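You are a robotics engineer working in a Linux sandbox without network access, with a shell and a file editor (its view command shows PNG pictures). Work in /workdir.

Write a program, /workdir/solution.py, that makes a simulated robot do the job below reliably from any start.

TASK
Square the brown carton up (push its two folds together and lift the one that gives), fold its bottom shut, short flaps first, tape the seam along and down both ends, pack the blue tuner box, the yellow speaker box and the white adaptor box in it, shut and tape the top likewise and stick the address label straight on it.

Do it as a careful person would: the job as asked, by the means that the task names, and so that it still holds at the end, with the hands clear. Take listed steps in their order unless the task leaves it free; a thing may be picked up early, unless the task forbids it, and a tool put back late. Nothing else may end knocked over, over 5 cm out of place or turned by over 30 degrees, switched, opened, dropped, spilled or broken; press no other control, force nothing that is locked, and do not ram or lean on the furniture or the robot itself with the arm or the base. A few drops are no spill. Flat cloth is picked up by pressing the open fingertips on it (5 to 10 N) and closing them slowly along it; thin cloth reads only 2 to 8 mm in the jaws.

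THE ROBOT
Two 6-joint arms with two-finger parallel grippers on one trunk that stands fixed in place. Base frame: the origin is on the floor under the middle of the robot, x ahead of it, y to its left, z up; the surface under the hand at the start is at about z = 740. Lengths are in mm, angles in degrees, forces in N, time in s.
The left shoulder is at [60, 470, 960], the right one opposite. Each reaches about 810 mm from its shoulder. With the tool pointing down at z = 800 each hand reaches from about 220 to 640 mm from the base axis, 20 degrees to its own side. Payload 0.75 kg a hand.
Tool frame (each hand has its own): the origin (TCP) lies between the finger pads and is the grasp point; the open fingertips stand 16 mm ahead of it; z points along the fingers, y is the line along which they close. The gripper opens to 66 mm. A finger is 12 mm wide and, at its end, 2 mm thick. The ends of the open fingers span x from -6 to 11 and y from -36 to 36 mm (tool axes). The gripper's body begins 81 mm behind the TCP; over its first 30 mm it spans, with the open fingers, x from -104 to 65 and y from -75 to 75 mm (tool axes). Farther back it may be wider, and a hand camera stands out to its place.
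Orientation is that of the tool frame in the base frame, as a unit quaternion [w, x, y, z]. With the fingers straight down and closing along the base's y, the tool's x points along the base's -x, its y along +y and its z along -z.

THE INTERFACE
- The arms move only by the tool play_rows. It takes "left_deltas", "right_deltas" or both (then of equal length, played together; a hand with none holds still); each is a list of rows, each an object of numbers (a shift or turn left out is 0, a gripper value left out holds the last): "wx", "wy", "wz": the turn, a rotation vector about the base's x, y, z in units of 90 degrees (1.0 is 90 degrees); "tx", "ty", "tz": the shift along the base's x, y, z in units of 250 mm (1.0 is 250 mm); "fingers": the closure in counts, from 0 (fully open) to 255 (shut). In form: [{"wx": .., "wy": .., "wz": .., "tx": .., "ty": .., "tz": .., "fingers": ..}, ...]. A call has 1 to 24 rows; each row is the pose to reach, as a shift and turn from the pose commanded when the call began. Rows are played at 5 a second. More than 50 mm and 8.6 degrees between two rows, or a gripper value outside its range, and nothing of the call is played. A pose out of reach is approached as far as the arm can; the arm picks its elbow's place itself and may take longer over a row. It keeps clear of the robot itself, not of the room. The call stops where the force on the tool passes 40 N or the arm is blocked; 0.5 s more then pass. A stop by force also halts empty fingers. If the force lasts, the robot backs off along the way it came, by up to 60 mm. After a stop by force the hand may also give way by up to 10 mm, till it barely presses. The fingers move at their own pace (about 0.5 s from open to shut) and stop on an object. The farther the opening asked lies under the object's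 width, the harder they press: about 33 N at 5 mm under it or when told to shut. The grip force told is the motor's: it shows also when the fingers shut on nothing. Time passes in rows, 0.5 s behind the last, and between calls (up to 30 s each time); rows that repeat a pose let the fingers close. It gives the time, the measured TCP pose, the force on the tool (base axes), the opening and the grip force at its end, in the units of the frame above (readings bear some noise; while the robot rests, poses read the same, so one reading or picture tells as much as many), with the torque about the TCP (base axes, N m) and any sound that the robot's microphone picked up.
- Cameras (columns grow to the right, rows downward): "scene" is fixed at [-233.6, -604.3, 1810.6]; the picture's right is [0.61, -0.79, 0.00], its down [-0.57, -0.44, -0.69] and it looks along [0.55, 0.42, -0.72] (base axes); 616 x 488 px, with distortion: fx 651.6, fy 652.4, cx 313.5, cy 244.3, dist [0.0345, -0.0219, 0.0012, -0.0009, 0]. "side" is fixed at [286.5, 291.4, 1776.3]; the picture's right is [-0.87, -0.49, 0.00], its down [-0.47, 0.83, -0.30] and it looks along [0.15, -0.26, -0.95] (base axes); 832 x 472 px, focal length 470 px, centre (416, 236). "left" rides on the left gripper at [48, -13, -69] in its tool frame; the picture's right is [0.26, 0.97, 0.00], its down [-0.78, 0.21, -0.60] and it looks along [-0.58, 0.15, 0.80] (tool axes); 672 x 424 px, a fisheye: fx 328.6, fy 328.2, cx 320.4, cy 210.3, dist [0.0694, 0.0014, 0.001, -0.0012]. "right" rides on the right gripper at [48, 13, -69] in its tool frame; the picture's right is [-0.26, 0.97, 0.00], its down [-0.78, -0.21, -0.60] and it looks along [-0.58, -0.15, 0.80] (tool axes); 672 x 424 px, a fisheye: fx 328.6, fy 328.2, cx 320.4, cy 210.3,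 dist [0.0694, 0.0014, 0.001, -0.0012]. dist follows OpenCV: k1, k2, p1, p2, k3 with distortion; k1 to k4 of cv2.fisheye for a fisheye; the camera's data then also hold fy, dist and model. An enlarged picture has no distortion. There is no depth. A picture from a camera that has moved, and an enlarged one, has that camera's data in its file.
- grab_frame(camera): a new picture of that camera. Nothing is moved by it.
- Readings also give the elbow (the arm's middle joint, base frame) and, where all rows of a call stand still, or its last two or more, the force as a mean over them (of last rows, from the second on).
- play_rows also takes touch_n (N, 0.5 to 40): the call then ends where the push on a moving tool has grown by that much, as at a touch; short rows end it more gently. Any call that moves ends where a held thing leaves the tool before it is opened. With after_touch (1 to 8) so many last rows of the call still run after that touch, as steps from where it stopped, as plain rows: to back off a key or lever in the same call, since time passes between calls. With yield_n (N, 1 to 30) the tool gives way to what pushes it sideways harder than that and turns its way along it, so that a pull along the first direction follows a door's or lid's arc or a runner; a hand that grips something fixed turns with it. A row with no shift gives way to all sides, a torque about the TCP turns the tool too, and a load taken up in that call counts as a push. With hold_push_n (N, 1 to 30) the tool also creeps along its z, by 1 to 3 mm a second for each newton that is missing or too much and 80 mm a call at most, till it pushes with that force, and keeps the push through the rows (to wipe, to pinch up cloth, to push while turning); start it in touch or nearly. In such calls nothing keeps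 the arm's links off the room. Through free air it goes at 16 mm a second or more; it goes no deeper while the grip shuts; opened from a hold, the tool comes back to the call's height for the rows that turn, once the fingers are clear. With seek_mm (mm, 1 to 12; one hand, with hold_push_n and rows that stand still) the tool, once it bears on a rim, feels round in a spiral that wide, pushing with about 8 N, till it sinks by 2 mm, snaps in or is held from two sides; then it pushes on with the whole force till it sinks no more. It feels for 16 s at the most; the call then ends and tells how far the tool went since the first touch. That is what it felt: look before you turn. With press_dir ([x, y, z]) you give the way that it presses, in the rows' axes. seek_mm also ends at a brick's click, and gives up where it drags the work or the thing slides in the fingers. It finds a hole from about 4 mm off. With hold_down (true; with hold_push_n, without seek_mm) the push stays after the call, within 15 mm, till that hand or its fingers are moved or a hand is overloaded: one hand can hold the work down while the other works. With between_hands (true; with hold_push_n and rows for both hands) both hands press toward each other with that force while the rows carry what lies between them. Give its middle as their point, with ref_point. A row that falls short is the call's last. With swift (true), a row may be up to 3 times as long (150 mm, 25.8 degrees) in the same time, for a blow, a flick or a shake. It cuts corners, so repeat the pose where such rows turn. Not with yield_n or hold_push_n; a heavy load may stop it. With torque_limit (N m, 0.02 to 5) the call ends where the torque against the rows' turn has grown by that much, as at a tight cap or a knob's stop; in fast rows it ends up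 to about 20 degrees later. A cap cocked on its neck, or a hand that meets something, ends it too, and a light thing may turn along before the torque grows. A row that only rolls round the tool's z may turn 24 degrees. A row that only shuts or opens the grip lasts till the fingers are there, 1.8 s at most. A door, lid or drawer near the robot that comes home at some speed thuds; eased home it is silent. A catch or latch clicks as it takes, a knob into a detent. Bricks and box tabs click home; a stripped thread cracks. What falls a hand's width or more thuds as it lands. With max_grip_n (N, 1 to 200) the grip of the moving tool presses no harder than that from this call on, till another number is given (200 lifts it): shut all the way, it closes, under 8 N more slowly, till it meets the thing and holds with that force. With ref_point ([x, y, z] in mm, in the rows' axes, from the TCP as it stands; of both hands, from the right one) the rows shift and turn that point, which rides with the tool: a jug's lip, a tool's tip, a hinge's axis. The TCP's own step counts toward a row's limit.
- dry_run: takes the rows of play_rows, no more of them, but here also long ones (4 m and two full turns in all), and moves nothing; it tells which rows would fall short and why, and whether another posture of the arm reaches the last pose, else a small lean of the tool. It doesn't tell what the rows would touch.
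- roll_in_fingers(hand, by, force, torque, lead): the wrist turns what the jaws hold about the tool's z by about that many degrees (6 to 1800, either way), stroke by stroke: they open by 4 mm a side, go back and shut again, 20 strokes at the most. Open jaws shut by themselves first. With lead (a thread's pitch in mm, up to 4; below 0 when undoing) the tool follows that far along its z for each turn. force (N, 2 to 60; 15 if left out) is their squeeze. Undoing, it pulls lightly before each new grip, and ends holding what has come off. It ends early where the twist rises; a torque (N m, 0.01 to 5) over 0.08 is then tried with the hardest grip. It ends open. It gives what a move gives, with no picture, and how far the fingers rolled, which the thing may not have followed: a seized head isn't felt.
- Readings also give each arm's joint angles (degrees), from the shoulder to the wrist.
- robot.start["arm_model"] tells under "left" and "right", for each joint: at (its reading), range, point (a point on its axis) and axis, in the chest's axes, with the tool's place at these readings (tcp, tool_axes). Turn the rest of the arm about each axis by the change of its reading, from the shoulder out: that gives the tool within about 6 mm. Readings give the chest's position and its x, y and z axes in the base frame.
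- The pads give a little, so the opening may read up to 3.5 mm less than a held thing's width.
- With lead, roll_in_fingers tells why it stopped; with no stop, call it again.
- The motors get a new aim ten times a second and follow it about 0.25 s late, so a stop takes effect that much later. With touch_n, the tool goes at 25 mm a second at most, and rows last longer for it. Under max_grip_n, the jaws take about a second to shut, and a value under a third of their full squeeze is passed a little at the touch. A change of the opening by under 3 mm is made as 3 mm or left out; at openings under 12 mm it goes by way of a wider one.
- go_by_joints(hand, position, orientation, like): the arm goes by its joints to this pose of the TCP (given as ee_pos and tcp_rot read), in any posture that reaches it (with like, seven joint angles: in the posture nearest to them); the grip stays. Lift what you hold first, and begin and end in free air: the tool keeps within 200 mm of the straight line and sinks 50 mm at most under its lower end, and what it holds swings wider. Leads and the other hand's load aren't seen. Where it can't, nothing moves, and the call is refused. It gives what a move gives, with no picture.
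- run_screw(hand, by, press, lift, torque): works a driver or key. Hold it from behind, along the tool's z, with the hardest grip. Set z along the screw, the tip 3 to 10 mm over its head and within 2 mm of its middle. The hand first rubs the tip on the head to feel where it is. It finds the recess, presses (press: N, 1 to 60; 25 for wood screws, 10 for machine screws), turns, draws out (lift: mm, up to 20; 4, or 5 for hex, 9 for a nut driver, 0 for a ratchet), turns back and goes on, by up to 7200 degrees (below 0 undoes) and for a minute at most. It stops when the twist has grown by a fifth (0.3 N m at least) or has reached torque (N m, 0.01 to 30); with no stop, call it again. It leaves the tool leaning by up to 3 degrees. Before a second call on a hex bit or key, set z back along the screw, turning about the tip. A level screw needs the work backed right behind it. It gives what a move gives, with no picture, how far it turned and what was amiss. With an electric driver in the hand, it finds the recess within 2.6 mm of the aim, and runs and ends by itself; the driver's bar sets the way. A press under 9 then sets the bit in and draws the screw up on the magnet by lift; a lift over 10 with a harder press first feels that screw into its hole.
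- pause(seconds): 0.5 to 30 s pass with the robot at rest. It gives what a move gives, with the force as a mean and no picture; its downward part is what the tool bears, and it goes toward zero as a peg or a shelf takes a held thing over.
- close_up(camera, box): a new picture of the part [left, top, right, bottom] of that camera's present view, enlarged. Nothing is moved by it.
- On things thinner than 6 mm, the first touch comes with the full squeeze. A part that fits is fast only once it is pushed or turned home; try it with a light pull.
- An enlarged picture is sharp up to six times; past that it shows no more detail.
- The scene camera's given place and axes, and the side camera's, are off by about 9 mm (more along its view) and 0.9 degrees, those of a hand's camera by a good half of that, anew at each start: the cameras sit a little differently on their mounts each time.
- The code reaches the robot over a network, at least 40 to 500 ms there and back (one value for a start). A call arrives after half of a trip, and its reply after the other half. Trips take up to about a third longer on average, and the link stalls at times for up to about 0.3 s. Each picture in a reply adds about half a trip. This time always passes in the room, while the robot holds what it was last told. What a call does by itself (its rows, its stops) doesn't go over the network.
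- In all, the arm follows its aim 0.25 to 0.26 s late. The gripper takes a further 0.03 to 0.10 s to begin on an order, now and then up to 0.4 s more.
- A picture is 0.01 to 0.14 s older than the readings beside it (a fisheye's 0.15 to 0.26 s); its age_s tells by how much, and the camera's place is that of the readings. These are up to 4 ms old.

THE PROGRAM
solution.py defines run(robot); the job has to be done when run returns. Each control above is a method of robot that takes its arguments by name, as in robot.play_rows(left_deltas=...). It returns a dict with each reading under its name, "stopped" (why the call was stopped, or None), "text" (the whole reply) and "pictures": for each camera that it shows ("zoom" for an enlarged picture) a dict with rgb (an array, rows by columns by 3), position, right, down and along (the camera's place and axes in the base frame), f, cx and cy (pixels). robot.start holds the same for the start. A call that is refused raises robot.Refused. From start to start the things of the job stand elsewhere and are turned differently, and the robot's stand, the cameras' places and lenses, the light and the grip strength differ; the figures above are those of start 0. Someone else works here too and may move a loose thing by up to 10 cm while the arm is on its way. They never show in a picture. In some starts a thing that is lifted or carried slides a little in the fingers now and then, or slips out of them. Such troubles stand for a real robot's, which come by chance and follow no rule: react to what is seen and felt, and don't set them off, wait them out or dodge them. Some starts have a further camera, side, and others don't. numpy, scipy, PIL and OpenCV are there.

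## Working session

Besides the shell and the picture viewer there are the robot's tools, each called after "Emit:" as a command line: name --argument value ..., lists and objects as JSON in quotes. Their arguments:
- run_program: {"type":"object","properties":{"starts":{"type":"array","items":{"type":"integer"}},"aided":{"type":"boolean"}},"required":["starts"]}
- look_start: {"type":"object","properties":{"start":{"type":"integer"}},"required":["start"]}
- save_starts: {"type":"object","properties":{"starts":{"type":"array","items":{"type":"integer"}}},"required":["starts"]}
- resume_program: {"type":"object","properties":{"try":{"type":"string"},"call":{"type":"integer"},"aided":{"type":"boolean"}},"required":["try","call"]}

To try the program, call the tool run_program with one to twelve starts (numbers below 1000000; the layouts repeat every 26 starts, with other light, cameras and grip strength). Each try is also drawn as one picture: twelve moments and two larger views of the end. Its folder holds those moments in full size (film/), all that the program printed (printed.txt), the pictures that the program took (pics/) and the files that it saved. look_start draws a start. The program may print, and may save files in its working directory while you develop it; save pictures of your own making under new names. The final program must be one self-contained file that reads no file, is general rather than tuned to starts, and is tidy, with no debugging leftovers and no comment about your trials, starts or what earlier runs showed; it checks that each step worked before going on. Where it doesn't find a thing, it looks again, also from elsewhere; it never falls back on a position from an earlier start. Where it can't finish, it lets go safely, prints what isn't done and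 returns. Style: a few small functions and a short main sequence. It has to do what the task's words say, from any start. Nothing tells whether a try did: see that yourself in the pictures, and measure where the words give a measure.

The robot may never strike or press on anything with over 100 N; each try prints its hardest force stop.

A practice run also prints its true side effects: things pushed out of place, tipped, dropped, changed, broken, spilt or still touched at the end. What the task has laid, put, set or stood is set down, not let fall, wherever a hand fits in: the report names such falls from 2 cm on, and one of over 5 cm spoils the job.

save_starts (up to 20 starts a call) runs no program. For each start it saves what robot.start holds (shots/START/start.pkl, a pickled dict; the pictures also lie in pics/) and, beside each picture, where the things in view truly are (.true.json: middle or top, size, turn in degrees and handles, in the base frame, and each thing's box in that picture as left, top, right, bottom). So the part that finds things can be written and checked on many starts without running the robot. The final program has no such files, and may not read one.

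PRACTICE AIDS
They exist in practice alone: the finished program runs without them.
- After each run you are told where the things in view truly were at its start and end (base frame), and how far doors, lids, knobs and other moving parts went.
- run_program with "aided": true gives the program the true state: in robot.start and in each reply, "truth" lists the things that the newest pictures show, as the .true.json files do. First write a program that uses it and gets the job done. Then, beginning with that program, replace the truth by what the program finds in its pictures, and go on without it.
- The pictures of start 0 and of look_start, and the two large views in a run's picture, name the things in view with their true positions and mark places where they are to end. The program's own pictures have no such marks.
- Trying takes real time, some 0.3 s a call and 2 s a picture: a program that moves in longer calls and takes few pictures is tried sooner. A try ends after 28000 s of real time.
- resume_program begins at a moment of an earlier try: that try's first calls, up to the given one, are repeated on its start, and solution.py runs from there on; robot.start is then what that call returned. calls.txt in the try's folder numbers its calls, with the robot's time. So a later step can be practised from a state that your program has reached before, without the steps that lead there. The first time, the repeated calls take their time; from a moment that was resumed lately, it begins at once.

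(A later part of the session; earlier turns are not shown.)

```bash
cd /workdir; cat p/f_carton.py
```

```text
from e_bot import *


# ---------------------------------------------------------------- taking stock

BOXES = (('blue tuner box', BLUE, (120, 50, 40)), ('yellow speaker box', YELLOW, (110, 42, 36)), ('white adaptor box', WHITE, (140, 54, 48)))
HANDLE, ROLL = [block([-87.7, -17, 0], [131, 21, 33])], disc([38, 10.3, 2.5], 54.5, 48)
FEEDER_TOP = 823.0


def survey(bot):
    """Looks at the flat carton from many postures, which also shows how the arms and cameras truly stand."""
    carton = bot.carton = Thing('carton', [BROWN], carton_shape, level(450, -20, TABLE + 7) @ LYING, [2, 0, 0, 0, 0, 0])
    views = []
    for q in SURVEY:
        bot.move(*(arm.to(q) for arm in bot.arms), free=True)
        views += [bot.look(arm) for arm in bot.arms]
    if calibrate(bot.arms, views, carton) < 0.6:
        raise Trouble('the flat carton is not to be found')
    bot.things[carton.name] = carton
    take_stock(bot, views)


def take_stock(bot, views):
    """Finds the other things, and the lane between the two boards in which the carton is worked on."""
    def find(arm, name, colours, shape, frame, enough=0.35, **more):
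        thing = Thing(name, colours, shape, frame, **more)
        bot.find(thing, [arm], views, enough=enough)
        return thing
    x, y, _ = bot.carton.place()
    orders = find(bot.left, 'order board', [GREEN], [block(NONE, [220, 340, 1])], level(x + 40, y + 390, BOARD))
    bot.boxes = [find(bot.left, name, [colour], [block(NONE, size)], up(orders.frame, size[2] / 2),
                      balls=[(x, 0, 0, 36) for x in (-45, 0, 45)]) for name, colour, size in BOXES]
    bot.label = find(bot.right, 'label', [PAPER], [block(NONE, [114, 76, 0.5])], level(x + 100, y - 300, FEEDER_TOP), balls=[(30, 0, 0, 40)])
    reconcile(bot.arms, [(view, thing) for view in views for thing in bot.things.values() if view.shows(thing.solid()).sum() > 2], bot.carton)
    bot.things['feeder'] = Thing('feeder', [], [block([26, 0, -37.5], [118, 120, 75])], bot.label.frame)
    bot.gun = find(bot.right, 'tape gun', [RED, TAPE], HANDLE + ROLL, bot.label.frame @ shift(-80, -130, -46),
                   balls=[(-130, -17, 0, 25), (38, 10, 0, 60), (120, -35, 0, 40)])
    tools = Thing('packing board', [], [block(NONE, [340, 260, 1])], bot.label.frame @ shift(-70, -55, BOARD - FEEDER_TOP))
    middle = np.array([[470, (orders.place()[1] + tools.place()[1]) / 2, BOARD]])
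    left, right = (distance(middle, board.solid())[0] for board in (orders, tools))
    bot.lane = level(478, middle[0, 1] + (left - right) / 2, TABLE, np.mean([wrap(yaw_of(board.frame), 90) for board in (orders, tools)]))
    bot.boards = np.concatenate([orders.solid(), tools.solid()])


def in_lane(bot, x, y, room):
    """The frame nearest to this place that is so far from both boards, or else as far as can be."""
    places = np.linspace([x, y, BOARD], [x, bot.lane[1, 3], BOARD], 60)
    return pose(places[np.minimum(distance(places, bot.boards), room).argmax()])


def resting(bot, frame, height=0.0, angles=None):
    """This frame of the carton, raised or lowered till the carton's lowest corner is at this height over the table."""
    return up(frame, TABLE + height - put(frame, bot.carton.blocks(angles))[..., 2].min())


def see_carton(bot, frame=None, wall=None, upper=None, give=(1, 3, 3, 3, 3, 0), arms=None):
    """Looks whether the carton now stands so, and just where it is and how far its wall and upper flaps are turned."""
    carton, former = bot.carton, copy.deepcopy(bot.carton)
    carton.angles[0] = carton.angles[0] if wall is None else wall
    carton.angles[1:5] = carton.angles[1:5] if upper is None else upper
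    carton.frame = resting(bot, carton.frame if frame is None else frame)
    changed = not (frame is None and wall is None and upper is None)
    bot.find(carton, arms or bot.arms, give=give, former=former if changed else None)
    carton.frame = resting(bot, carton.frame)


@contextlib.contextmanager
def changing(bot, *outcome, holding_on=False, **more):
    """Around moves that should leave the carton so. If they go wrong the hands let go of it; then it is looked at."""
    angles = bot.carton.angles.copy()

    def see():
        bot.carton.angles = angles
        see_carton(bot, *outcome, **more)
    try:
        yield
    except Trouble:
        for arm in bot.arms:
            bot.withdraw(arm)
        see()
        raise
    if not holding_on:
        see()


# ---------------------------------------------------------------- squaring the carton up

FOLD = (LENGTH + WIDTH) / 2


def floor_of(carton):
    """The level frame on the table under a carton that lies on its front wall."""
    return level(*carton.place()[:2], TABLE, yaw_of(carton.frame))


def drag_flat(bot, goal):
    """Slides the flat carton under the fingertips."""
    def tips(F, height):
        return [F @ hand([0, y, z + height], -45 * arm.side, 12) for arm, y, z in zip(bot.arms, (160, -150), (9, 14))]
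    start = floor_of(bot.carton)
    with changing(bot, goal @ LYING, give=(0, 0, 0, 0, 0, 0)):
        for arm, *poses in zip(bot.arms, tips(start, 40), tips(start, 0), tips(goal, 0)):
            bot.travel(arm, *poses, gap=0)
        bot.move(*(arm.to(T, push=-9 * Z) for arm, T in zip(bot.arms, tips(start, 0))), mm=7)
        pull = 2 * unit(goal[:3, 3] - start[:3, 3]) - 9 * Z
        bot.move(*(arm.to(T, push=pull) for arm, T in zip(bot.arms, tips(goal, 0))), mm=10, deg=2, rest=1)
        bot.move(*(arm.to(T, push=NONE) for arm, T in zip(bot.arms, tips(goal, 40))), mm=10)


def left_fold(F, y=0.0, z=0.0):
    """The shut left fingers on the table, their inner edge at the height of the left fold's crease."""
    return F @ hand([-32, FOLD + 7.5 + y, 1 + z], -90, 21, 180)


def right_fold(F, y=0.0, z=0.0, lean=7.6):
    """The right fingers astride the right fold: the inner one on the back wall, the outer one's edge in the crease."""
    return F @ hand([-32, -FOLD + y + 15 * cos(lean), 10 + z + 15 * sin(lean)], 90, lean, 90)


def press_folds(bot, F, force):
    """Pushes the folds together and lifts the right one. Tells whether the carton gave."""
    left, right = bot.arms
    inward = F[:3, 1]

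    def squeeze(force, *place, **options):
        bot.move(left.to(left_fold(F), push=-force * inward - 7 * Z), right.to(right_fold(F, *place), push=force * inward), **options)
        return norm(put(left.at(), TIP * Z) - put(right.at(), [0, -15, TIP]))
    bot.travel(left, left_fold(F, 10, 40), left_fold(F), gap=0)
    bot.travel(right, right_fold(F, -10, 40), right_fold(F), right_fold(F, 140, 160, 45), gap=30)
    bot.move(left.to(left_fold(F, 9), push=-7 * Z), right.to(right_fold(F, -10), push=-9 * Z), mm=6, rest=1)
    bot.move(left.to(left_fold(F), push=-10 * inward - 7 * Z), right.to(right_fold(F), push=10 * inward - 10 * Z), mm=2)
    flat = squeeze(12, rest=2)
    squeeze(12, 0, 18, mm=4)
    squeeze(force, 0, 20, mm=0.4, rest=2)
    squeeze(force - 4, 0, 42, mm=5)
    squeeze(17, 6, 64, 22, mm=4, deg=2)
    if flat - squeeze(12, 19, 86, 28, mm=5, rest=2) > 11:
        return True
    squeeze(8, 0, 8, 20, mm=8)
    bot.move(left.to(left_fold(F, 9), left_fold(F, 10, 40), push=NONE), right.to(right_fold(F, -10, 3), right_fold(F, -10, 40), push=NONE), mm=6)
    return False


def open_out(bot, F):
    """Works the creases loose: the right fold goes up and over till the carton is about square, and is let down again."""
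    left, right = bot.arms

    def arc(walls, force, over=0):
        poses = [right_fold(F, WIDTH * (1 - cos(wall)), WIDTH * sin(wall) - 8 + over, np.interp(wall, (35, 70), (28, 45))) for wall in walls]
        bot.move(left.to(left_fold(F), push=-force * F[:3, 1] - 4 * Z), right.to(*poses, push=force * F[:3, 1]), mm=8, deg=3)
    arc((42, 52, 62, 72, 80), 4)
    arc((70, 60, 50), 1, 7)
    bot.move(left.to(left_fold(F)), right.to(right_fold(F, 20, 130, 28), right_fold(F, -10, 150, 28), push=NONE), mm=10)
    bot.move(left.to(left_fold(F, 8), left_fold(F, 8, 90), push=NONE), mm=12)


def pop(bot):
    """Slides the flat carton to where both folds can be got at, and presses them ever harder."""
    room = distance(put(bot.lane, [[-32, 0, 8]]), bot.boards[:1])[0]
    carton, place = bot.carton, bot.lane @ shift(y=min(0, room - FOLD - 29))
    for force in (25, 28, 31, 34, 34):
        if carton.angles[0] > 12:
            return
        for _ in range(3):
            if not near(floor_of(carton), place, 12, 4):
                drag_flat(bot, place)
        F = floor_of(carton)
        check(near(F, place, 22, 8), 'the flat carton does not slide')
        with changing(bot, F @ LYING, wall=20, give=(10, 1, 1, 1, 1, 0)):
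            if press_folds(bot, F, force):
                open_out(bot, F)
    check(carton.angles[0] > 12, 'the folds do not give')


def pinch_flaps(bot, arms):
    bot.grip(arms, 0)
    check(min(arm.gap for arm in arms) > 1, 'a flap is not in the fingers')


def stands(carton):
    return carton.frame[2, 2] > 0.5


def stand_up(bot):
    """Takes the half-open carton by its back bottom flap and stands it bottom up."""
    carton, arm = bot.carton, bot.left if bot.lane[1, 3] > 0 else bot.right
    if stands(carton):
        return
    wall = carton.angles[0] + 10
    goal = resting(bot, level(405, bot.lane[1, 3], 0))
    spot = [FLAP - 28, WIDTH * cos(wall) / 2, 0]

    def plan(skew):
        pinch = hand(spot, 180 + skew * arm.side, 90, -90 * arm.side)
        pick, grasp = carton.frame @ panel(BACK, carton.angles[0]) @ about(spot, ry(27)) @ pinch, panel(BACK, wall) @ pinch
        way = [resting(bot, blend(pick @ inv(grasp), goal, share), 25, [wall, 0, 0, 0, 0, 0]) @ grasp for share in np.linspace(0, 1, 6)]
        return up(back(pick, 42), 30), back(pick, 40), pick, *way, goal @ grasp
    _, before, pick, *way, place = poses = easiest(map(plan, (30, 22, 38, 15, 26, 34, 8)), arm.ease, 15)
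    with changing(bot, goal, wall=wall, give=(10, 3, 3, 3, 3, 0)):
        bot.travel(bot.other(arm), PARK)
        bot.travel(arm, *poses, gap=50)
        bot.move(arm.to(before), free=True)
        bot.move(arm.to(pick), mm=12)
        pinch_flaps(bot, [arm])
        bot.move(arm.to(*way), mm=15, deg=4)
        bot.move(arm.to(place), mm=6)
        bot.grip([arm], 40)
        bot.move(arm.to(back(place, 55)), mm=15)
    check(stands(carton), 'the carton does not stand')


def shear(bot, sides, along, furthest, last):
    """Each hand takes the long flap of its side, this far from the middle; they shear the carton to the furthest angle and set it down at the last."""
    start, first = bot.carton.frame, bot.carton.angles[0]

    def held(wall, x=390):
        return resting(bot, in_lane(bot, x, 0, 115 + WIDTH / 2 * abs(cos(wall))))
    goal = held(last, 405)
    out = [(blend(start, held(wall), min(1, i / 3)), wall) for i, wall in enumerate(np.linspace(first, furthest, 7))]
    home = [(held(wall), wall) for wall in np.linspace(furthest, last, 4)[1:-1]] + [(goal, last)]

    def plan(arm, side, lean):
        def grasp(frame, wall, height=0.0):
            return frame @ hand(put(panel(side, wall), [FLAP - 22 + height, 0, 0]) + arm.side * along * Y, -90 * arm.side, lean, 180)
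        return [grasp(start, first, 50), grasp(start, first), *(grasp(*stage, 8) for stage in out + home), grasp(goal, last), grasp(goal, last, 50)]
    plans = [easiest((plan(arm, side, lean) for lean in (35, 42, 49, 56)), arm.ease, 8) for arm, side in zip(bot.arms, sides)]

    def move(begin, end, **options):
        bot.move(*(arm.to(*poses[begin:end]) for arm, poses in zip(bot.arms, plans)), **options)
    with changing(bot, goal, wall=last, give=(8, 3, 3, 3, 3, 0)):
        for arm, poses in zip(bot.arms, plans):
            bot.travel(arm, *poses, gap=40)
        move(1, 2, mm=12)
        pinch_flaps(bot, bot.arms)
        move(2, -5, mm=10, rest=2)
        move(-5, -2, mm=10)
        move(-2, -1, mm=4, rest=1)
        bot.grip(bot.arms, 40)
        move(-1, None, mm=15)


def square(bot):
    """Shears the carton so far past square that it springs back to square."""
    carton = bot.carton
    if carton.angles[0] < 52:
        shear(bot, (FRONT, BACK), 22, 112, 60)
    if 52 <= carton.angles[0] < 82:
        shear(bot, (BACK, FRONT), 45, 140, 90)
    if carton.angles[0] > 94:
        shear(bot, (FRONT, BACK), 45, 46, 90)
    check(80 < carton.angles[0] < 96, 'the carton is not square')
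```

```bash
cd /workdir; cat p/d_things.py; ls runs/078_start48 runs/078_start48/film
```

```text
from c_see import *


# ---------------------------------------------------------------- the things of the job

TABLE, BOARD = 740.0, 748.0
LENGTH, WIDTH, HALF, FLAP, CARD = 240.0, 170.0, 50.7, 86.5, 4.0
FRONT, LEFT, BACK, RIGHT = range(4)
LONG, SHORT = [1 + FRONT, 1 + BACK], [1 + LEFT, 1 + RIGHT]
TOP = HALF + CARD / 2
LYING = ry(-90)


def panel(side, wall=90.0, angle=0.0):
    """The frame of an upper flap: on the middle of its crease, x out along the flap, z off its inner face.
    The carton's frame lies in its middle, with y along the seam and z up; `wall` is the angle at its left fold."""
    slant = np.array([sin(wall), -cos(wall), 0])
    way, middle = [(Y, -slant * WIDTH), (slant, Y * LENGTH), (-Y, slant * WIDTH), (-slant, -Y * LENGTH)][side]
    inward = np.cross(way, Z)
    crease = middle / 2 - inward * CARD / 2 + Z * (HALF - CARD * (side % 2))
    return pose(crease, np.column_stack([Z, -way, inward])) @ ry(-angle)


def carton_shape(angles):
    """Walls and flaps, from the wall angle, the four upper flaps' angles and the lower flaps' common one."""
    wall, lower, blocks = angles[0], angles[5], []
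    for side, upper in enumerate(angles[1:5]):
        width, half = (LENGTH, WIDTH)[side % 2], HALF - CARD * (side % 2)
        flap = block([FLAP / 2, 0, 0], [FLAP, width - 6, CARD])
        blocks += [put(panel(side, wall), block([-half, 0, 0], [2 * half, width, CARD])),
                   put(panel(side, wall, upper), flap), put(panel(side, wall, lower), flap) * [1, 1, -1]]
    return np.array(blocks)


def disc(centre, radius, height, parts=12):
    side = 2 * radius * np.tan(np.pi / 2 / parts)
    return [put(pose(centre) @ rz(180 * i / parts), block(NONE, [1.99 * radius, side, height])) for i in range(parts)]


class Thing:
    """Something of known shape and colour, and where it is thought to be."""

    def __init__(self, name, colours, shape, frame, angles=(), balls=((0, 0, 0, 10),)):
        self.name, self.colours, self.shape, self.frame = name, colours, shape, frame
        self.angles, self.balls, self.usual_place = np.array(angles, float), np.array(balls, float), frame[:2, 3]

    def blocks(self, angles=None):
        return self.shape(self.angles if angles is None else angles) if callable(self.shape) else np.array(self.shape)

    def solid(self):
        return put(self.frame, self.blocks())

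    def place(self):
        return self.frame[:3, 3]


def locate(thing, views, span, turns, cell, give=()):
    """Looks for a thing within `span` and these turns of where it is thought to be, its angles within `give`.
    Gives its frame, its angles and the share of its outline that was found."""
    likes = [view.like(*thing.colours) for view in views]
    start = search(views, likes, thing.blocks(), thing.frame, span, turns, cell)
    start = search(views, likes, thing.blocks(), start, 15, range(-6, 7, 3), 5)
    foot = thing.solid()[..., 2].min()

    def state(x):
        frame, blocks = moved(start, np.r_[x[:2], 0, 0, 0, x[2]]), thing.blocks(thing.angles + x[3:])
        return up(frame, foot - put(frame, blocks)[..., 2].min()), blocks

    def model(x):
        solid = put(*state(x))
        return [view.local(solid) for view in views]
    sigma = np.r_[10, 10, 5, np.maximum(give, 1e-3)]
    x, found = fit(views, likes, model, sigma, (20, 14, 9, 5, 3) if len(give) else (9, 5, 3), spacing=8 if len(give) else 4)
    return state(x)[0], thing.angles + x[3:], found


def likeliest(thing, former, views, give):
    """Searches ever wider. A place far off, or the thing's former state, has to fit the pictures clearly better."""
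    best = 0, None, None
    for area in (24, (-6, 0, 6), 8), (132, range(-40, 41, 8), 12), (224, range(-90, 90, 10), 14):
        for guess, doubt in ((thing, 0), (former, 0.04)) if former else ((thing, 0),):
            frame, angles, found = locate(guess, views, *area, give)
            found -= doubt + apart(frame, guess.frame)[0] / 2000
            best = (found, frame, angles) if found > best[0] else best
        if best[0] > 0.68:
            break
    return best


# ---------------------------------------------------------------- calibration

SURVEY = np.array([[19, -32, 123, 27, 80, -6], [94, -26, 145, -70, 57, -26], [74, -7, 128, -27, 32, 87],
                   [45, 7, 95, 16, 66, 8], [1, 42, 77, 73, 98, 67], [-1, 3, 143, 85, 66, -20]], float)
FINGER = np.array([[x, y, z] for xs, ys, z in (((-13.3, 14.6), (36.9, 49.2), -15), ((-2.4, 8), (34, 35.9), 16.9))
                   for x in xs for y in ys])


def find_mount(arm, views):
    """Where the camera truly sits, from the fingers: they are what stays dark in all its pictures."""
    view = copy.copy(views[0])
    view.rgb = np.max([each.rgb for each in views], 0)
    light = view.rgb.max(2)
    bright, dark = np.percentile(light[:100], 15), np.percentile(light[150:], 15)
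    like = np.clip(3 * ((bright + dark) / 2 - light) / (bright - dark) + 0.5, 0, 1).astype(np.float32)
    view.clear = np.ones_like(like)
    fingers = put(inv(arm.mount), [FINGER, FINGER * [1, -1, 1]])
    shifts = np.array(list(itertools.product(np.arange(-16.0, 17, 2), repeat=3)))
    rough = shifts[contrast(view, like, fingers, shifts, 1.2)[0].argmax()]
    x, _ = fit([view], [like], lambda x: [put(twist(x), fingers)], [4, 4, 7, 0.35, 0.35, 0.35], (10, 6, 3, 3), np.r_[rough, NONE], 1.5)
    arm.mount = arm.mount @ inv(twist(x))
    arm.past_fingers = cv2.erode((like < 0.5).astype(np.float32), np.ones((7, 7)))


def find_cast(arm, views, carton):
    """How this camera tints the carton's brown."""
    spots = put(carton.frame, [(7, y, z) for y in range(-150, 151, 10) for z in range(-100, 101, 10)])
    tones = [sample(view.tones(), pixels)[sample(view.clear, pixels) > 0.99]
             for view in views for pixels in [view.project(view.local(spots))]]
    arm.cast = arm.cast + np.median(np.concatenate(tones), 0) - BROWN[0]


def own_edges(view, like, carton):
    """The flat carton's edges in one view, however far off its camera's place still is."""
    frame = search([view], [like], carton.blocks(), carton.frame, 70, range(-8, 9, 4), 10)
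    solid = view.local(put(frame, carton.blocks()))
    x, _ = fit([view], [like], lambda x: [put(twist(x), solid)], [30, 30, 30, 4, 4, 4], (18, 12, 7, 4))
    return find_edges(view, like, put(twist(x), solid), 3, 8)


def reconcile(arms, pairs, carton, edges=None):
    """Finds the joints' offsets, the cameras' mounts and the things' places that make these pairs of view and thing agree.
    The flat carton may lie a little on a board. Gives the share of the outlines that is then found."""
    things = list(dict.fromkeys(thing for _, thing in pairs))
    views, shapes = [view for view, _ in pairs], {thing: thing.blocks() for thing in things}

    def state(x):
        return ({arm: (arm.offset + part[:6], about(TIP * Z, twist(part[6:])) @ arm.mount) for arm, part in zip(arms, x[:24].reshape(2, -1))},
                {thing: moved(thing.frame, part) for thing, part in zip(things, x[24:].reshape(-1, 6))})

    def model(x):
        hands, frames = state(x)
        cameras = {view: inv(view.arm.fk(view.reading + hands[view.arm][0]) @ hands[view.arm][1]) for view in set(views)}
        return [put(cameras[view] @ frames[thing], shapes[thing]) for view, thing in pairs]
    sigma = np.concatenate([[1.5, 1.5, 1.5, 3, 3, 3, 0.7, 0.7, 0.7, 0.4, 0.4, 0.4]] * 2 + [
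        [30, 30, 1.5, 0.3, 0.3, 5] if thing is carton and not edges else [30, 30, 0.1, 0.01, 0.01, 5] for thing in things])
    x = np.zeros(len(sigma))
    for scale in (40, 8) if edges else ():
        x = adjust(views, model, edges, x, sigma, scale)
    x, found = fit(views, [view.like(*thing.colours) for view, thing in pairs], model, sigma, (6, 3) if edges else (8, 5, 3), x)
    hands, frames = state(x)
    for arm, (offset, arm.mount) in hands.items():
        arm.q, arm.offset = arm.q + offset - arm.offset, offset
    for thing in things:
        thing.frame = frames[thing]
    for view in set(views):
        view.settle()
    return found


def calibrate(arms, views, carton):
    """Finds the flat carton and, by it, how the arms and cameras truly stand."""
    for arm in arms:
        find_mount(arm, [view for view in views if view.arm is arm])
    for view in views:
        view.settle()
    carton.frame = search(views, [view.like(BROWN) for view in views], carton.blocks(), carton.frame, 225, range(-32, 33, 8), 25)
    for arm in arms:
        find_cast(arm, [view for view in views if view.arm is arm], carton)
    return reconcile(arms, [(view, carton) for view in views], carton, [own_edges(view, view.like(BROWN), carton) for view in views])
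runs/078_start48:
calls.txt
film
film.png
find_038.pkl
find_054.pkl
find_070.pkl
find_086.pkl
log.txt
peek_021.jpg
peek_087.jpg
pics
printed.txt
solution.py
step_1.pkl
steps.txt

runs/078_start48/film:
00_0s.png
01_15s.png
02_28s.png
03_69s.png
04_81s.png
05_94s.png
06_101s.png
07_113s.png
08_129s.png
09_144s.png
10_162s.png
11_179s.png
```

```bash
cd /workdir; sed -n 20,45p runs/078_start48/calls.txt | cut -c1-400; grep -h "drag_flat" runs/07[238]_start*/log.txt | grep "P\[[-0-9]* [-0-9]* -9\]" | grep " r tip" | awk '{print}' | cut -c1-150 | head -70
```

```text
20 32.3 s grab_frame
21 62.3 s close_up
22 63.6 s pause
23 68.8 s play_rows
24 73.3 s play_rows
25 75.2 s play_rows
26 76.4 s play_rows
27 77.9 s play_rows
28 79.2 s play_rows
29 81.0 s play_rows
30 82.7 s play_rows
31 84.1 s play_rows
32 85.5 s play_rows
33 87.2 s play_rows
34 88.9 s play_rows
35 91.2 s play_rows
36 93.6 s play_rows
37 93.8 s grab_frame
38 94.1 s grab_frame
39 98.2 s play_rows
40 101.2 s play_rows
41 103.1 s play_rows
42 104.3 s play_rows
43 105.8 s play_rows
44 107.1 s play_rows
45 108.8 s play_rows
  #25 t76 pop/drag_flat r tip[432 -174 756] e[-2 -3 2][0 0 0] gap0.0 q[37 34 100 4 35 -17] P[0 0 -9]  
  #26 t80 pop/drag_flat r tip[455 -111 754] e[4 -6 0][0 0 0] gap0.0 q[43 42 83 -3 43 10] P[1 1 -9]  
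  #34 t96 pop/drag_flat r tip[453 -122 755] e[-1 -4 1][-1 0 0] gap0.0 q[42 41 86 -2 42 6] P[0 0 -9]  
  #35 t98 pop/drag_flat r tip[450 -107 753] e[-1 -2 -1][-1 0 0] gap0.0 q[44 42 83 -3 43 11] P[0 2 -9]  
  #25 t71 pop/drag_flat r tip[392 -140 756] e[-3 -3 2][-1 0 0] gap0.0 q[46 33 102 -3 34 9] P[0 0 -9]  
  #26 t74 pop/drag_flat r tip[478 -99 752] e[-3 0 -2][0 0 0] gap0.0 q[41 47 75 2 46 -6] P[2 1 -9]  
  #34 t91 pop/drag_flat r tip[452 -104 753] e[-4 -2 -1][-1 1 0] gap0.0 q[43 43 82 -1 44 2] P[0 0 -9]  
  #35 t92 pop/drag_flat r tip[477 -99 753] e[-3 0 -1][0 0 0] gap0.0 q[41 47 75 2 47 -6] P[2 0 -9]  
  #25 t76 pop/drag_flat r tip[430 -150 756] e[-4 -3 2][-1 0 0] gap0.0 q[42 36 96 -4 37 14] P[0 0 -9]  
  #26 t78 pop/drag_flat r tip[463 -104 755] e[-4 0 1][0 0 0] gap0.0 q[42 44 80 0 45 1] P[0 2 -9]  
  #26 t73 pop/drag_flat r tip[474 -78 755] e[-4 -3 1][-1 0 0] gap0.0 q[43 49 70 0 50 -2] P[0 0 -9]  
  #27 t74 pop/drag_flat r tip[460 -33 754] e[-1 -3 0][0 0 0] gap0.0 q[48 54 61 -3 54 11] P[0 2 -9]  
  #26 t82 pop/drag_flat r tip[461 -263 754] e[-3 0 0][0 0 0] gap0.0 q[25 31 106 8 32 -26] P[0 0 -9]  
  #27 t83 pop/drag_flat r tip[477 -278 754] e[-2 -2 0][0 1 0] gap0.0 q[23 32 104 8 34 -29] P[1 -1 -9]  
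  #25 t69 pop/drag_flat r tip[413 -59 754] e[-3 -3 0][-1 0 0] gap0.0 q[51 44 79 -7 46 28] P[0 0 -9]  
  #26 t72 pop/drag_flat r tip[485 -47 753] e[-2 -1 -1][0 0 0] gap0.0 q[45 55 58 1 56 -4] P[1 1 -9]  
  #26 t75 pop/drag_flat r tip[501 -239 755] e[-4 -1 1][0 0 0] gap0.0 q[25 38 92 10 40 -38] P[0 0 -9]  
  #27 t77 pop/drag_flat r tip[474 -199 754] e[-2 1 0][0 0 0] gap0.0 q[32 37 95 5 37 -16] P[0 2 -9]  
  #25 t76 pop/drag_flat r tip[441 -245 755] e[-4 -2 1][0 1 0] gap0.0 q[29 30 108 5 31 -18] P[0 0 -9]  
  #26 t78 pop/drag_flat r tip[471 -194 754] e[-1 -1 0][0 1 0] gap0.0 q[33 37 94 3 38 -13] P[1 2 -9]  
  #26 t80 pop/drag_flat r tip[469 -137 754] e[-4 -2 1][0 0 0] gap0.0 q[38 41 85 4 42 -15] P[0 0 -9]  
  #27 t82 pop/drag_flat r tip[479 -116 753] e[1 -4 -1][-1 0 0] gap0.0 q[40 45 78 1 45 -6] P[1 2 -9]  
  #25 t74 pop/drag_flat r tip[383 -170 752] e[-5 -4 -2][-1 0 0] gap0.0 q[43 30 109 0 30 -3] P[0 0 -9]  
  #26 t77 pop/drag_flat r tip[469 -188 752] e[-1 -3 -1][0 0 0] gap0.0 q[34 37 94 3 37 -11] P[2 0 -9]  
  #26 t74 pop/drag_flat r tip[485 -120 754] e[-3 -3 0][-1 1 0] gap0.0 q[39 46 77 3 47 -12] P[0 0 -9]  
  #27 t75 pop/drag_flat r tip[478 -107 754] e[0 -4 0][0 0 0] gap0.0 q[41 46 77 1 46 -5] P[0 2 -9]  
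  #25 t82 pop/drag_flat r tip[425 -171 755] e[-4 -2 1][0 0 0] gap0.0 q[39 33 101 2 34 -8] P[0 0 -9]  
  #26 t84 pop/drag_flat r tip[491 -142 754] e[-2 1 0][0 0 0] gap0.0 q[36 44 81 5 44 -18] P[2 1 -9]  
  #26 t79 pop/drag_flat r tip[527 -261 753] e[-5 0 -1][0 1 0] gap0.0 q[21 41 87 11 45 -47] P[0 0 -9]  
  #27 t82 pop/drag_flat r tip[474 -258 754] e[0 -1 0][0 0 0] gap0.0 q[25 33 103 7 33 -24] P[-2 1 -9]  
  #26 t79 pop/drag_flat r tip[524 -101 754] e[-3 -2 0][0 1 0] gap0.0 q[36 55 58 8 58 -36] P[0 0 -9]  
  #27 t83 pop/drag_flat r tip[466 -103 754] e[0 0 0][0 0 0] gap0.0 q[42 44 80 0 44 2] P[2 1 -9]  
  #35 t100 pop/drag_flat r tip[485 -114 754] e[-1 -4 0][-1 0 0] gap0.0 q[40 46 76 1 46 -5] P[0 0 -9]  
  #36 t102 pop/drag_flat r tip[465 -104 754] e[0 -1 0][0 0 0] gap0.0 q[42 44 80 -1 44 3] P[-2 1 -9]  
  #25 t75 pop/drag_flat r tip[431 -171 757] e[-2 -1 4][0 0 0] gap0.0 q[38 34 100 5 35 -17] P[0 0 -9]  
  #26 t79 pop/drag_flat r tip[454 -111 755] e[3 -7 1][0 0 0] gap0.0 q[43 42 84 -3 43 10] P[1 1 -9]  
  #34 t96 pop/drag_flat r tip[450 -126 756] e[-2 -5 2][-1 0 0] gap0.0 q[42 40 87 -2 41 7] P[0 0 -9]  
  #35 t97 pop/drag_flat r tip[451 -108 754] e[1 -3 0][-1 0 0] gap0.0 q[44 42 83 -3 43 11] P[0 2 -9]  
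  #25 t73 pop/drag_flat r tip[392 -139 756] e[-3 -3 2][0 0 0] gap0.0/25 q[45 33 102 -2 34 8] P[0 0 -9]  
  #26 t76 pop/drag_flat r tip[474 -104 754] e[-7 3 0][0 1 0] gap0.0/26 q[41 46 77 2 46 -7] P[2 1 -9]  
  #34 t93 pop/drag_flat r tip[436 -111 755] e[-3 -2 1][-1 1 0] gap0.0/26 q[44 40 87 -2 41 7] P[0 0 -9]  
  #35 t95 pop/drag_flat r tip[479 -107 753] e[-2 1 -1][0 0 0] gap0.0/26 q[40 46 76 2 46 -7] P[2 0 -9]  
  #25 t77 pop/drag_flat r tip[429 -150 756] e[-4 -3 2][0 0 0] gap0.0/26 q[42 36 96 -4 37 14] P[0 0 -9]  
  #26 t78 pop/drag_flat r tip[462 -111 755] e[-4 0 2][0 0 0] gap0.0/26 q[42 43 81 0 44 1] P[0 2 -9]  
  #34 t96 pop/drag_flat r tip[450 -119 755] e[-2 -4 1][-1 0 0] gap0.0/26 q[43 41 86 -2 42 7] P[0 0 -9]  
  #35 t98 pop/drag_flat r tip[462 -111 755] e[-4 0 1][0 1 0] gap0.0/26 q[42 43 81 0 44 1] P[1 2 -9]  
  #25 t82 pop/drag_flat r tip[425 -172 755] e[-4 -3 1][0 1 0] gap0.0/26 q[39 33 101 2 34 -8] P[0 0 -9]  
  #26 t85 pop/drag_flat r tip[492 -148 754] e[-2 1 0][0 0 0] gap0.0/26 q[35 43 82 5 44 -18] P[2 1 -9]  
  #25 t75 pop/drag_flat r tip[495 -228 755] e[-4 -1 1][0 1 1] gap0.0/26 q[27 37 93 6 39 -22] P[0 0 -9]  
  #26 t77 pop/drag_flat r tip[476 -180 753] e[3 -4 -1][0 0 0] gap0.0/26 q[34 38 91 2 39 -11] P[-1 2 -9]  
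  #25 t82 pop/drag_flat r tip[404 -148 752] e[-4 -3 -2][0 1 0] gap0.0/23 q[44 34 101 -5 34 17] P[0 0 -9]  
  #26 t85 pop/drag_flat r tip[477 -153 751] e[-1 -2 -3][0 1 0] gap0.0/23 q[36 41 86 3 41 -11] P[2 0 -9]  
  #26 t82 pop/drag_flat r tip[511 -271 757] e[-4 -1 3][0 0 0] gap0.0/26 q[21 37 93 11 41 -44] P[0 0 -9]  
  #27 t85 pop/drag_flat r tip[473 -235 755] e[0 -2 1][0 0 0] gap0.0/26 q[28 34 101 6 34 -20] P[0 2 -9]  
  #26 t80 pop/drag_flat r tip[523 -101 753] e[-3 -2 0][0 0 0] gap0.0/26 q[36 55 58 7 57 -36] P[0 0 -9]  
  #27 t84 pop/drag_flat r tip[466 -109 754] e[0 -1 0][0 0 0] gap0.0/26 q[42 44 80 0 44 2] P[2 1 -9]  
  #35 t101 pop/drag_flat r tip[496 -118 753] e[-1 -4 -1][-1 0 0] gap0.0/24 q[38 47 74 2 48 -9] P[0 0 -9]  
  #36 t102 pop/drag_flat r tip[465 -109 754] e[0 -1 0][0 0 0] gap0.0/25 q[42 44 81 -1 44 2] P[-2 1 -9]  
  #26 t83 pop/drag_flat r tip[480 -94 753] e[-3 -3 -1][-1 1 0] gap0.0/26 q[41 48 72 3 49 -15] P[0 0 -9]  
  #27 t85 pop/drag_flat r tip[479 -100 753] e[1 -4 -1][0 0 0] gap0.0/26 q[41 47 75 1 47 -4] P[2 0 -9]  
  #26 t76 pop/drag_flat r tip[505 -222 751] e[-4 -1 -2][0 1 0] gap0.0/21 q[27 40 89 7 41 -28] P[0 0 -9]  
  #27 t77 pop/drag_flat r tip[481 -219 752] e[-2 -2 -2][0 1 0] gap0.0/20 q[29 37 96 6 37 -22] P[-2 1 -9]  
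  #25 t75 pop/drag_flat r tip[394 -246 756] e[-3 -2 2][0 0 0] gap0.0/25 q[34 24 119 -2 25 7] P[0 0 -9]  
  #26 t76 pop/drag_flat r tip[399 -242 757] e[-64 -48 3][0 0 -9] gap0.0/0 q[34 25 117 -2 26 6] P[1 2 -9]  STOP stopped in row 3 (right hand): the forc
  #41 t103 pop/drag_flat r tip[397 -243 756] e[-3 -2 2][0 0 0] gap0.0/26 q[35 25 118 -3 26 8] P[0 0 -9]  
  #42 t104 pop/drag_flat r tip[403 -237 757] e[-59 -44 3][0 0 -9] gap0.0/0 q[35 26 116 -2 27 6] P[1 2 -9]  STOP stopped in row 3 (right hand): the for
  #57 t131 pop/drag_flat r tip[405 -239 756] e[-2 -2 2][-1 0 0] gap0.0/25 q[34 26 115 -3 27 7] P[0 0 -9]  
  #58 t132 pop/drag_flat r tip[411 -233 757] e[-51 -39 3][0 0 -9] gap0.0/0 q[34 27 114 -2 28 5] P[1 2 -9]  STOP stopped in row 3 (right hand): the for
  #73 t158 pop/drag_flat r tip[408 -234 756] e[-4 -2 2][0 0 0] gap0.0/26 q[35 27 114 -2 28 6] P[0 0 -9]  
  #74 t160 pop/drag_flat r tip[414 -229 757] e[-48 -35 3][0 1 -8] gap0.0/0 q[35 28 112 -1 29 5] P[1 2 -9]  STOP stopped in row 3 (right hand): the for
```

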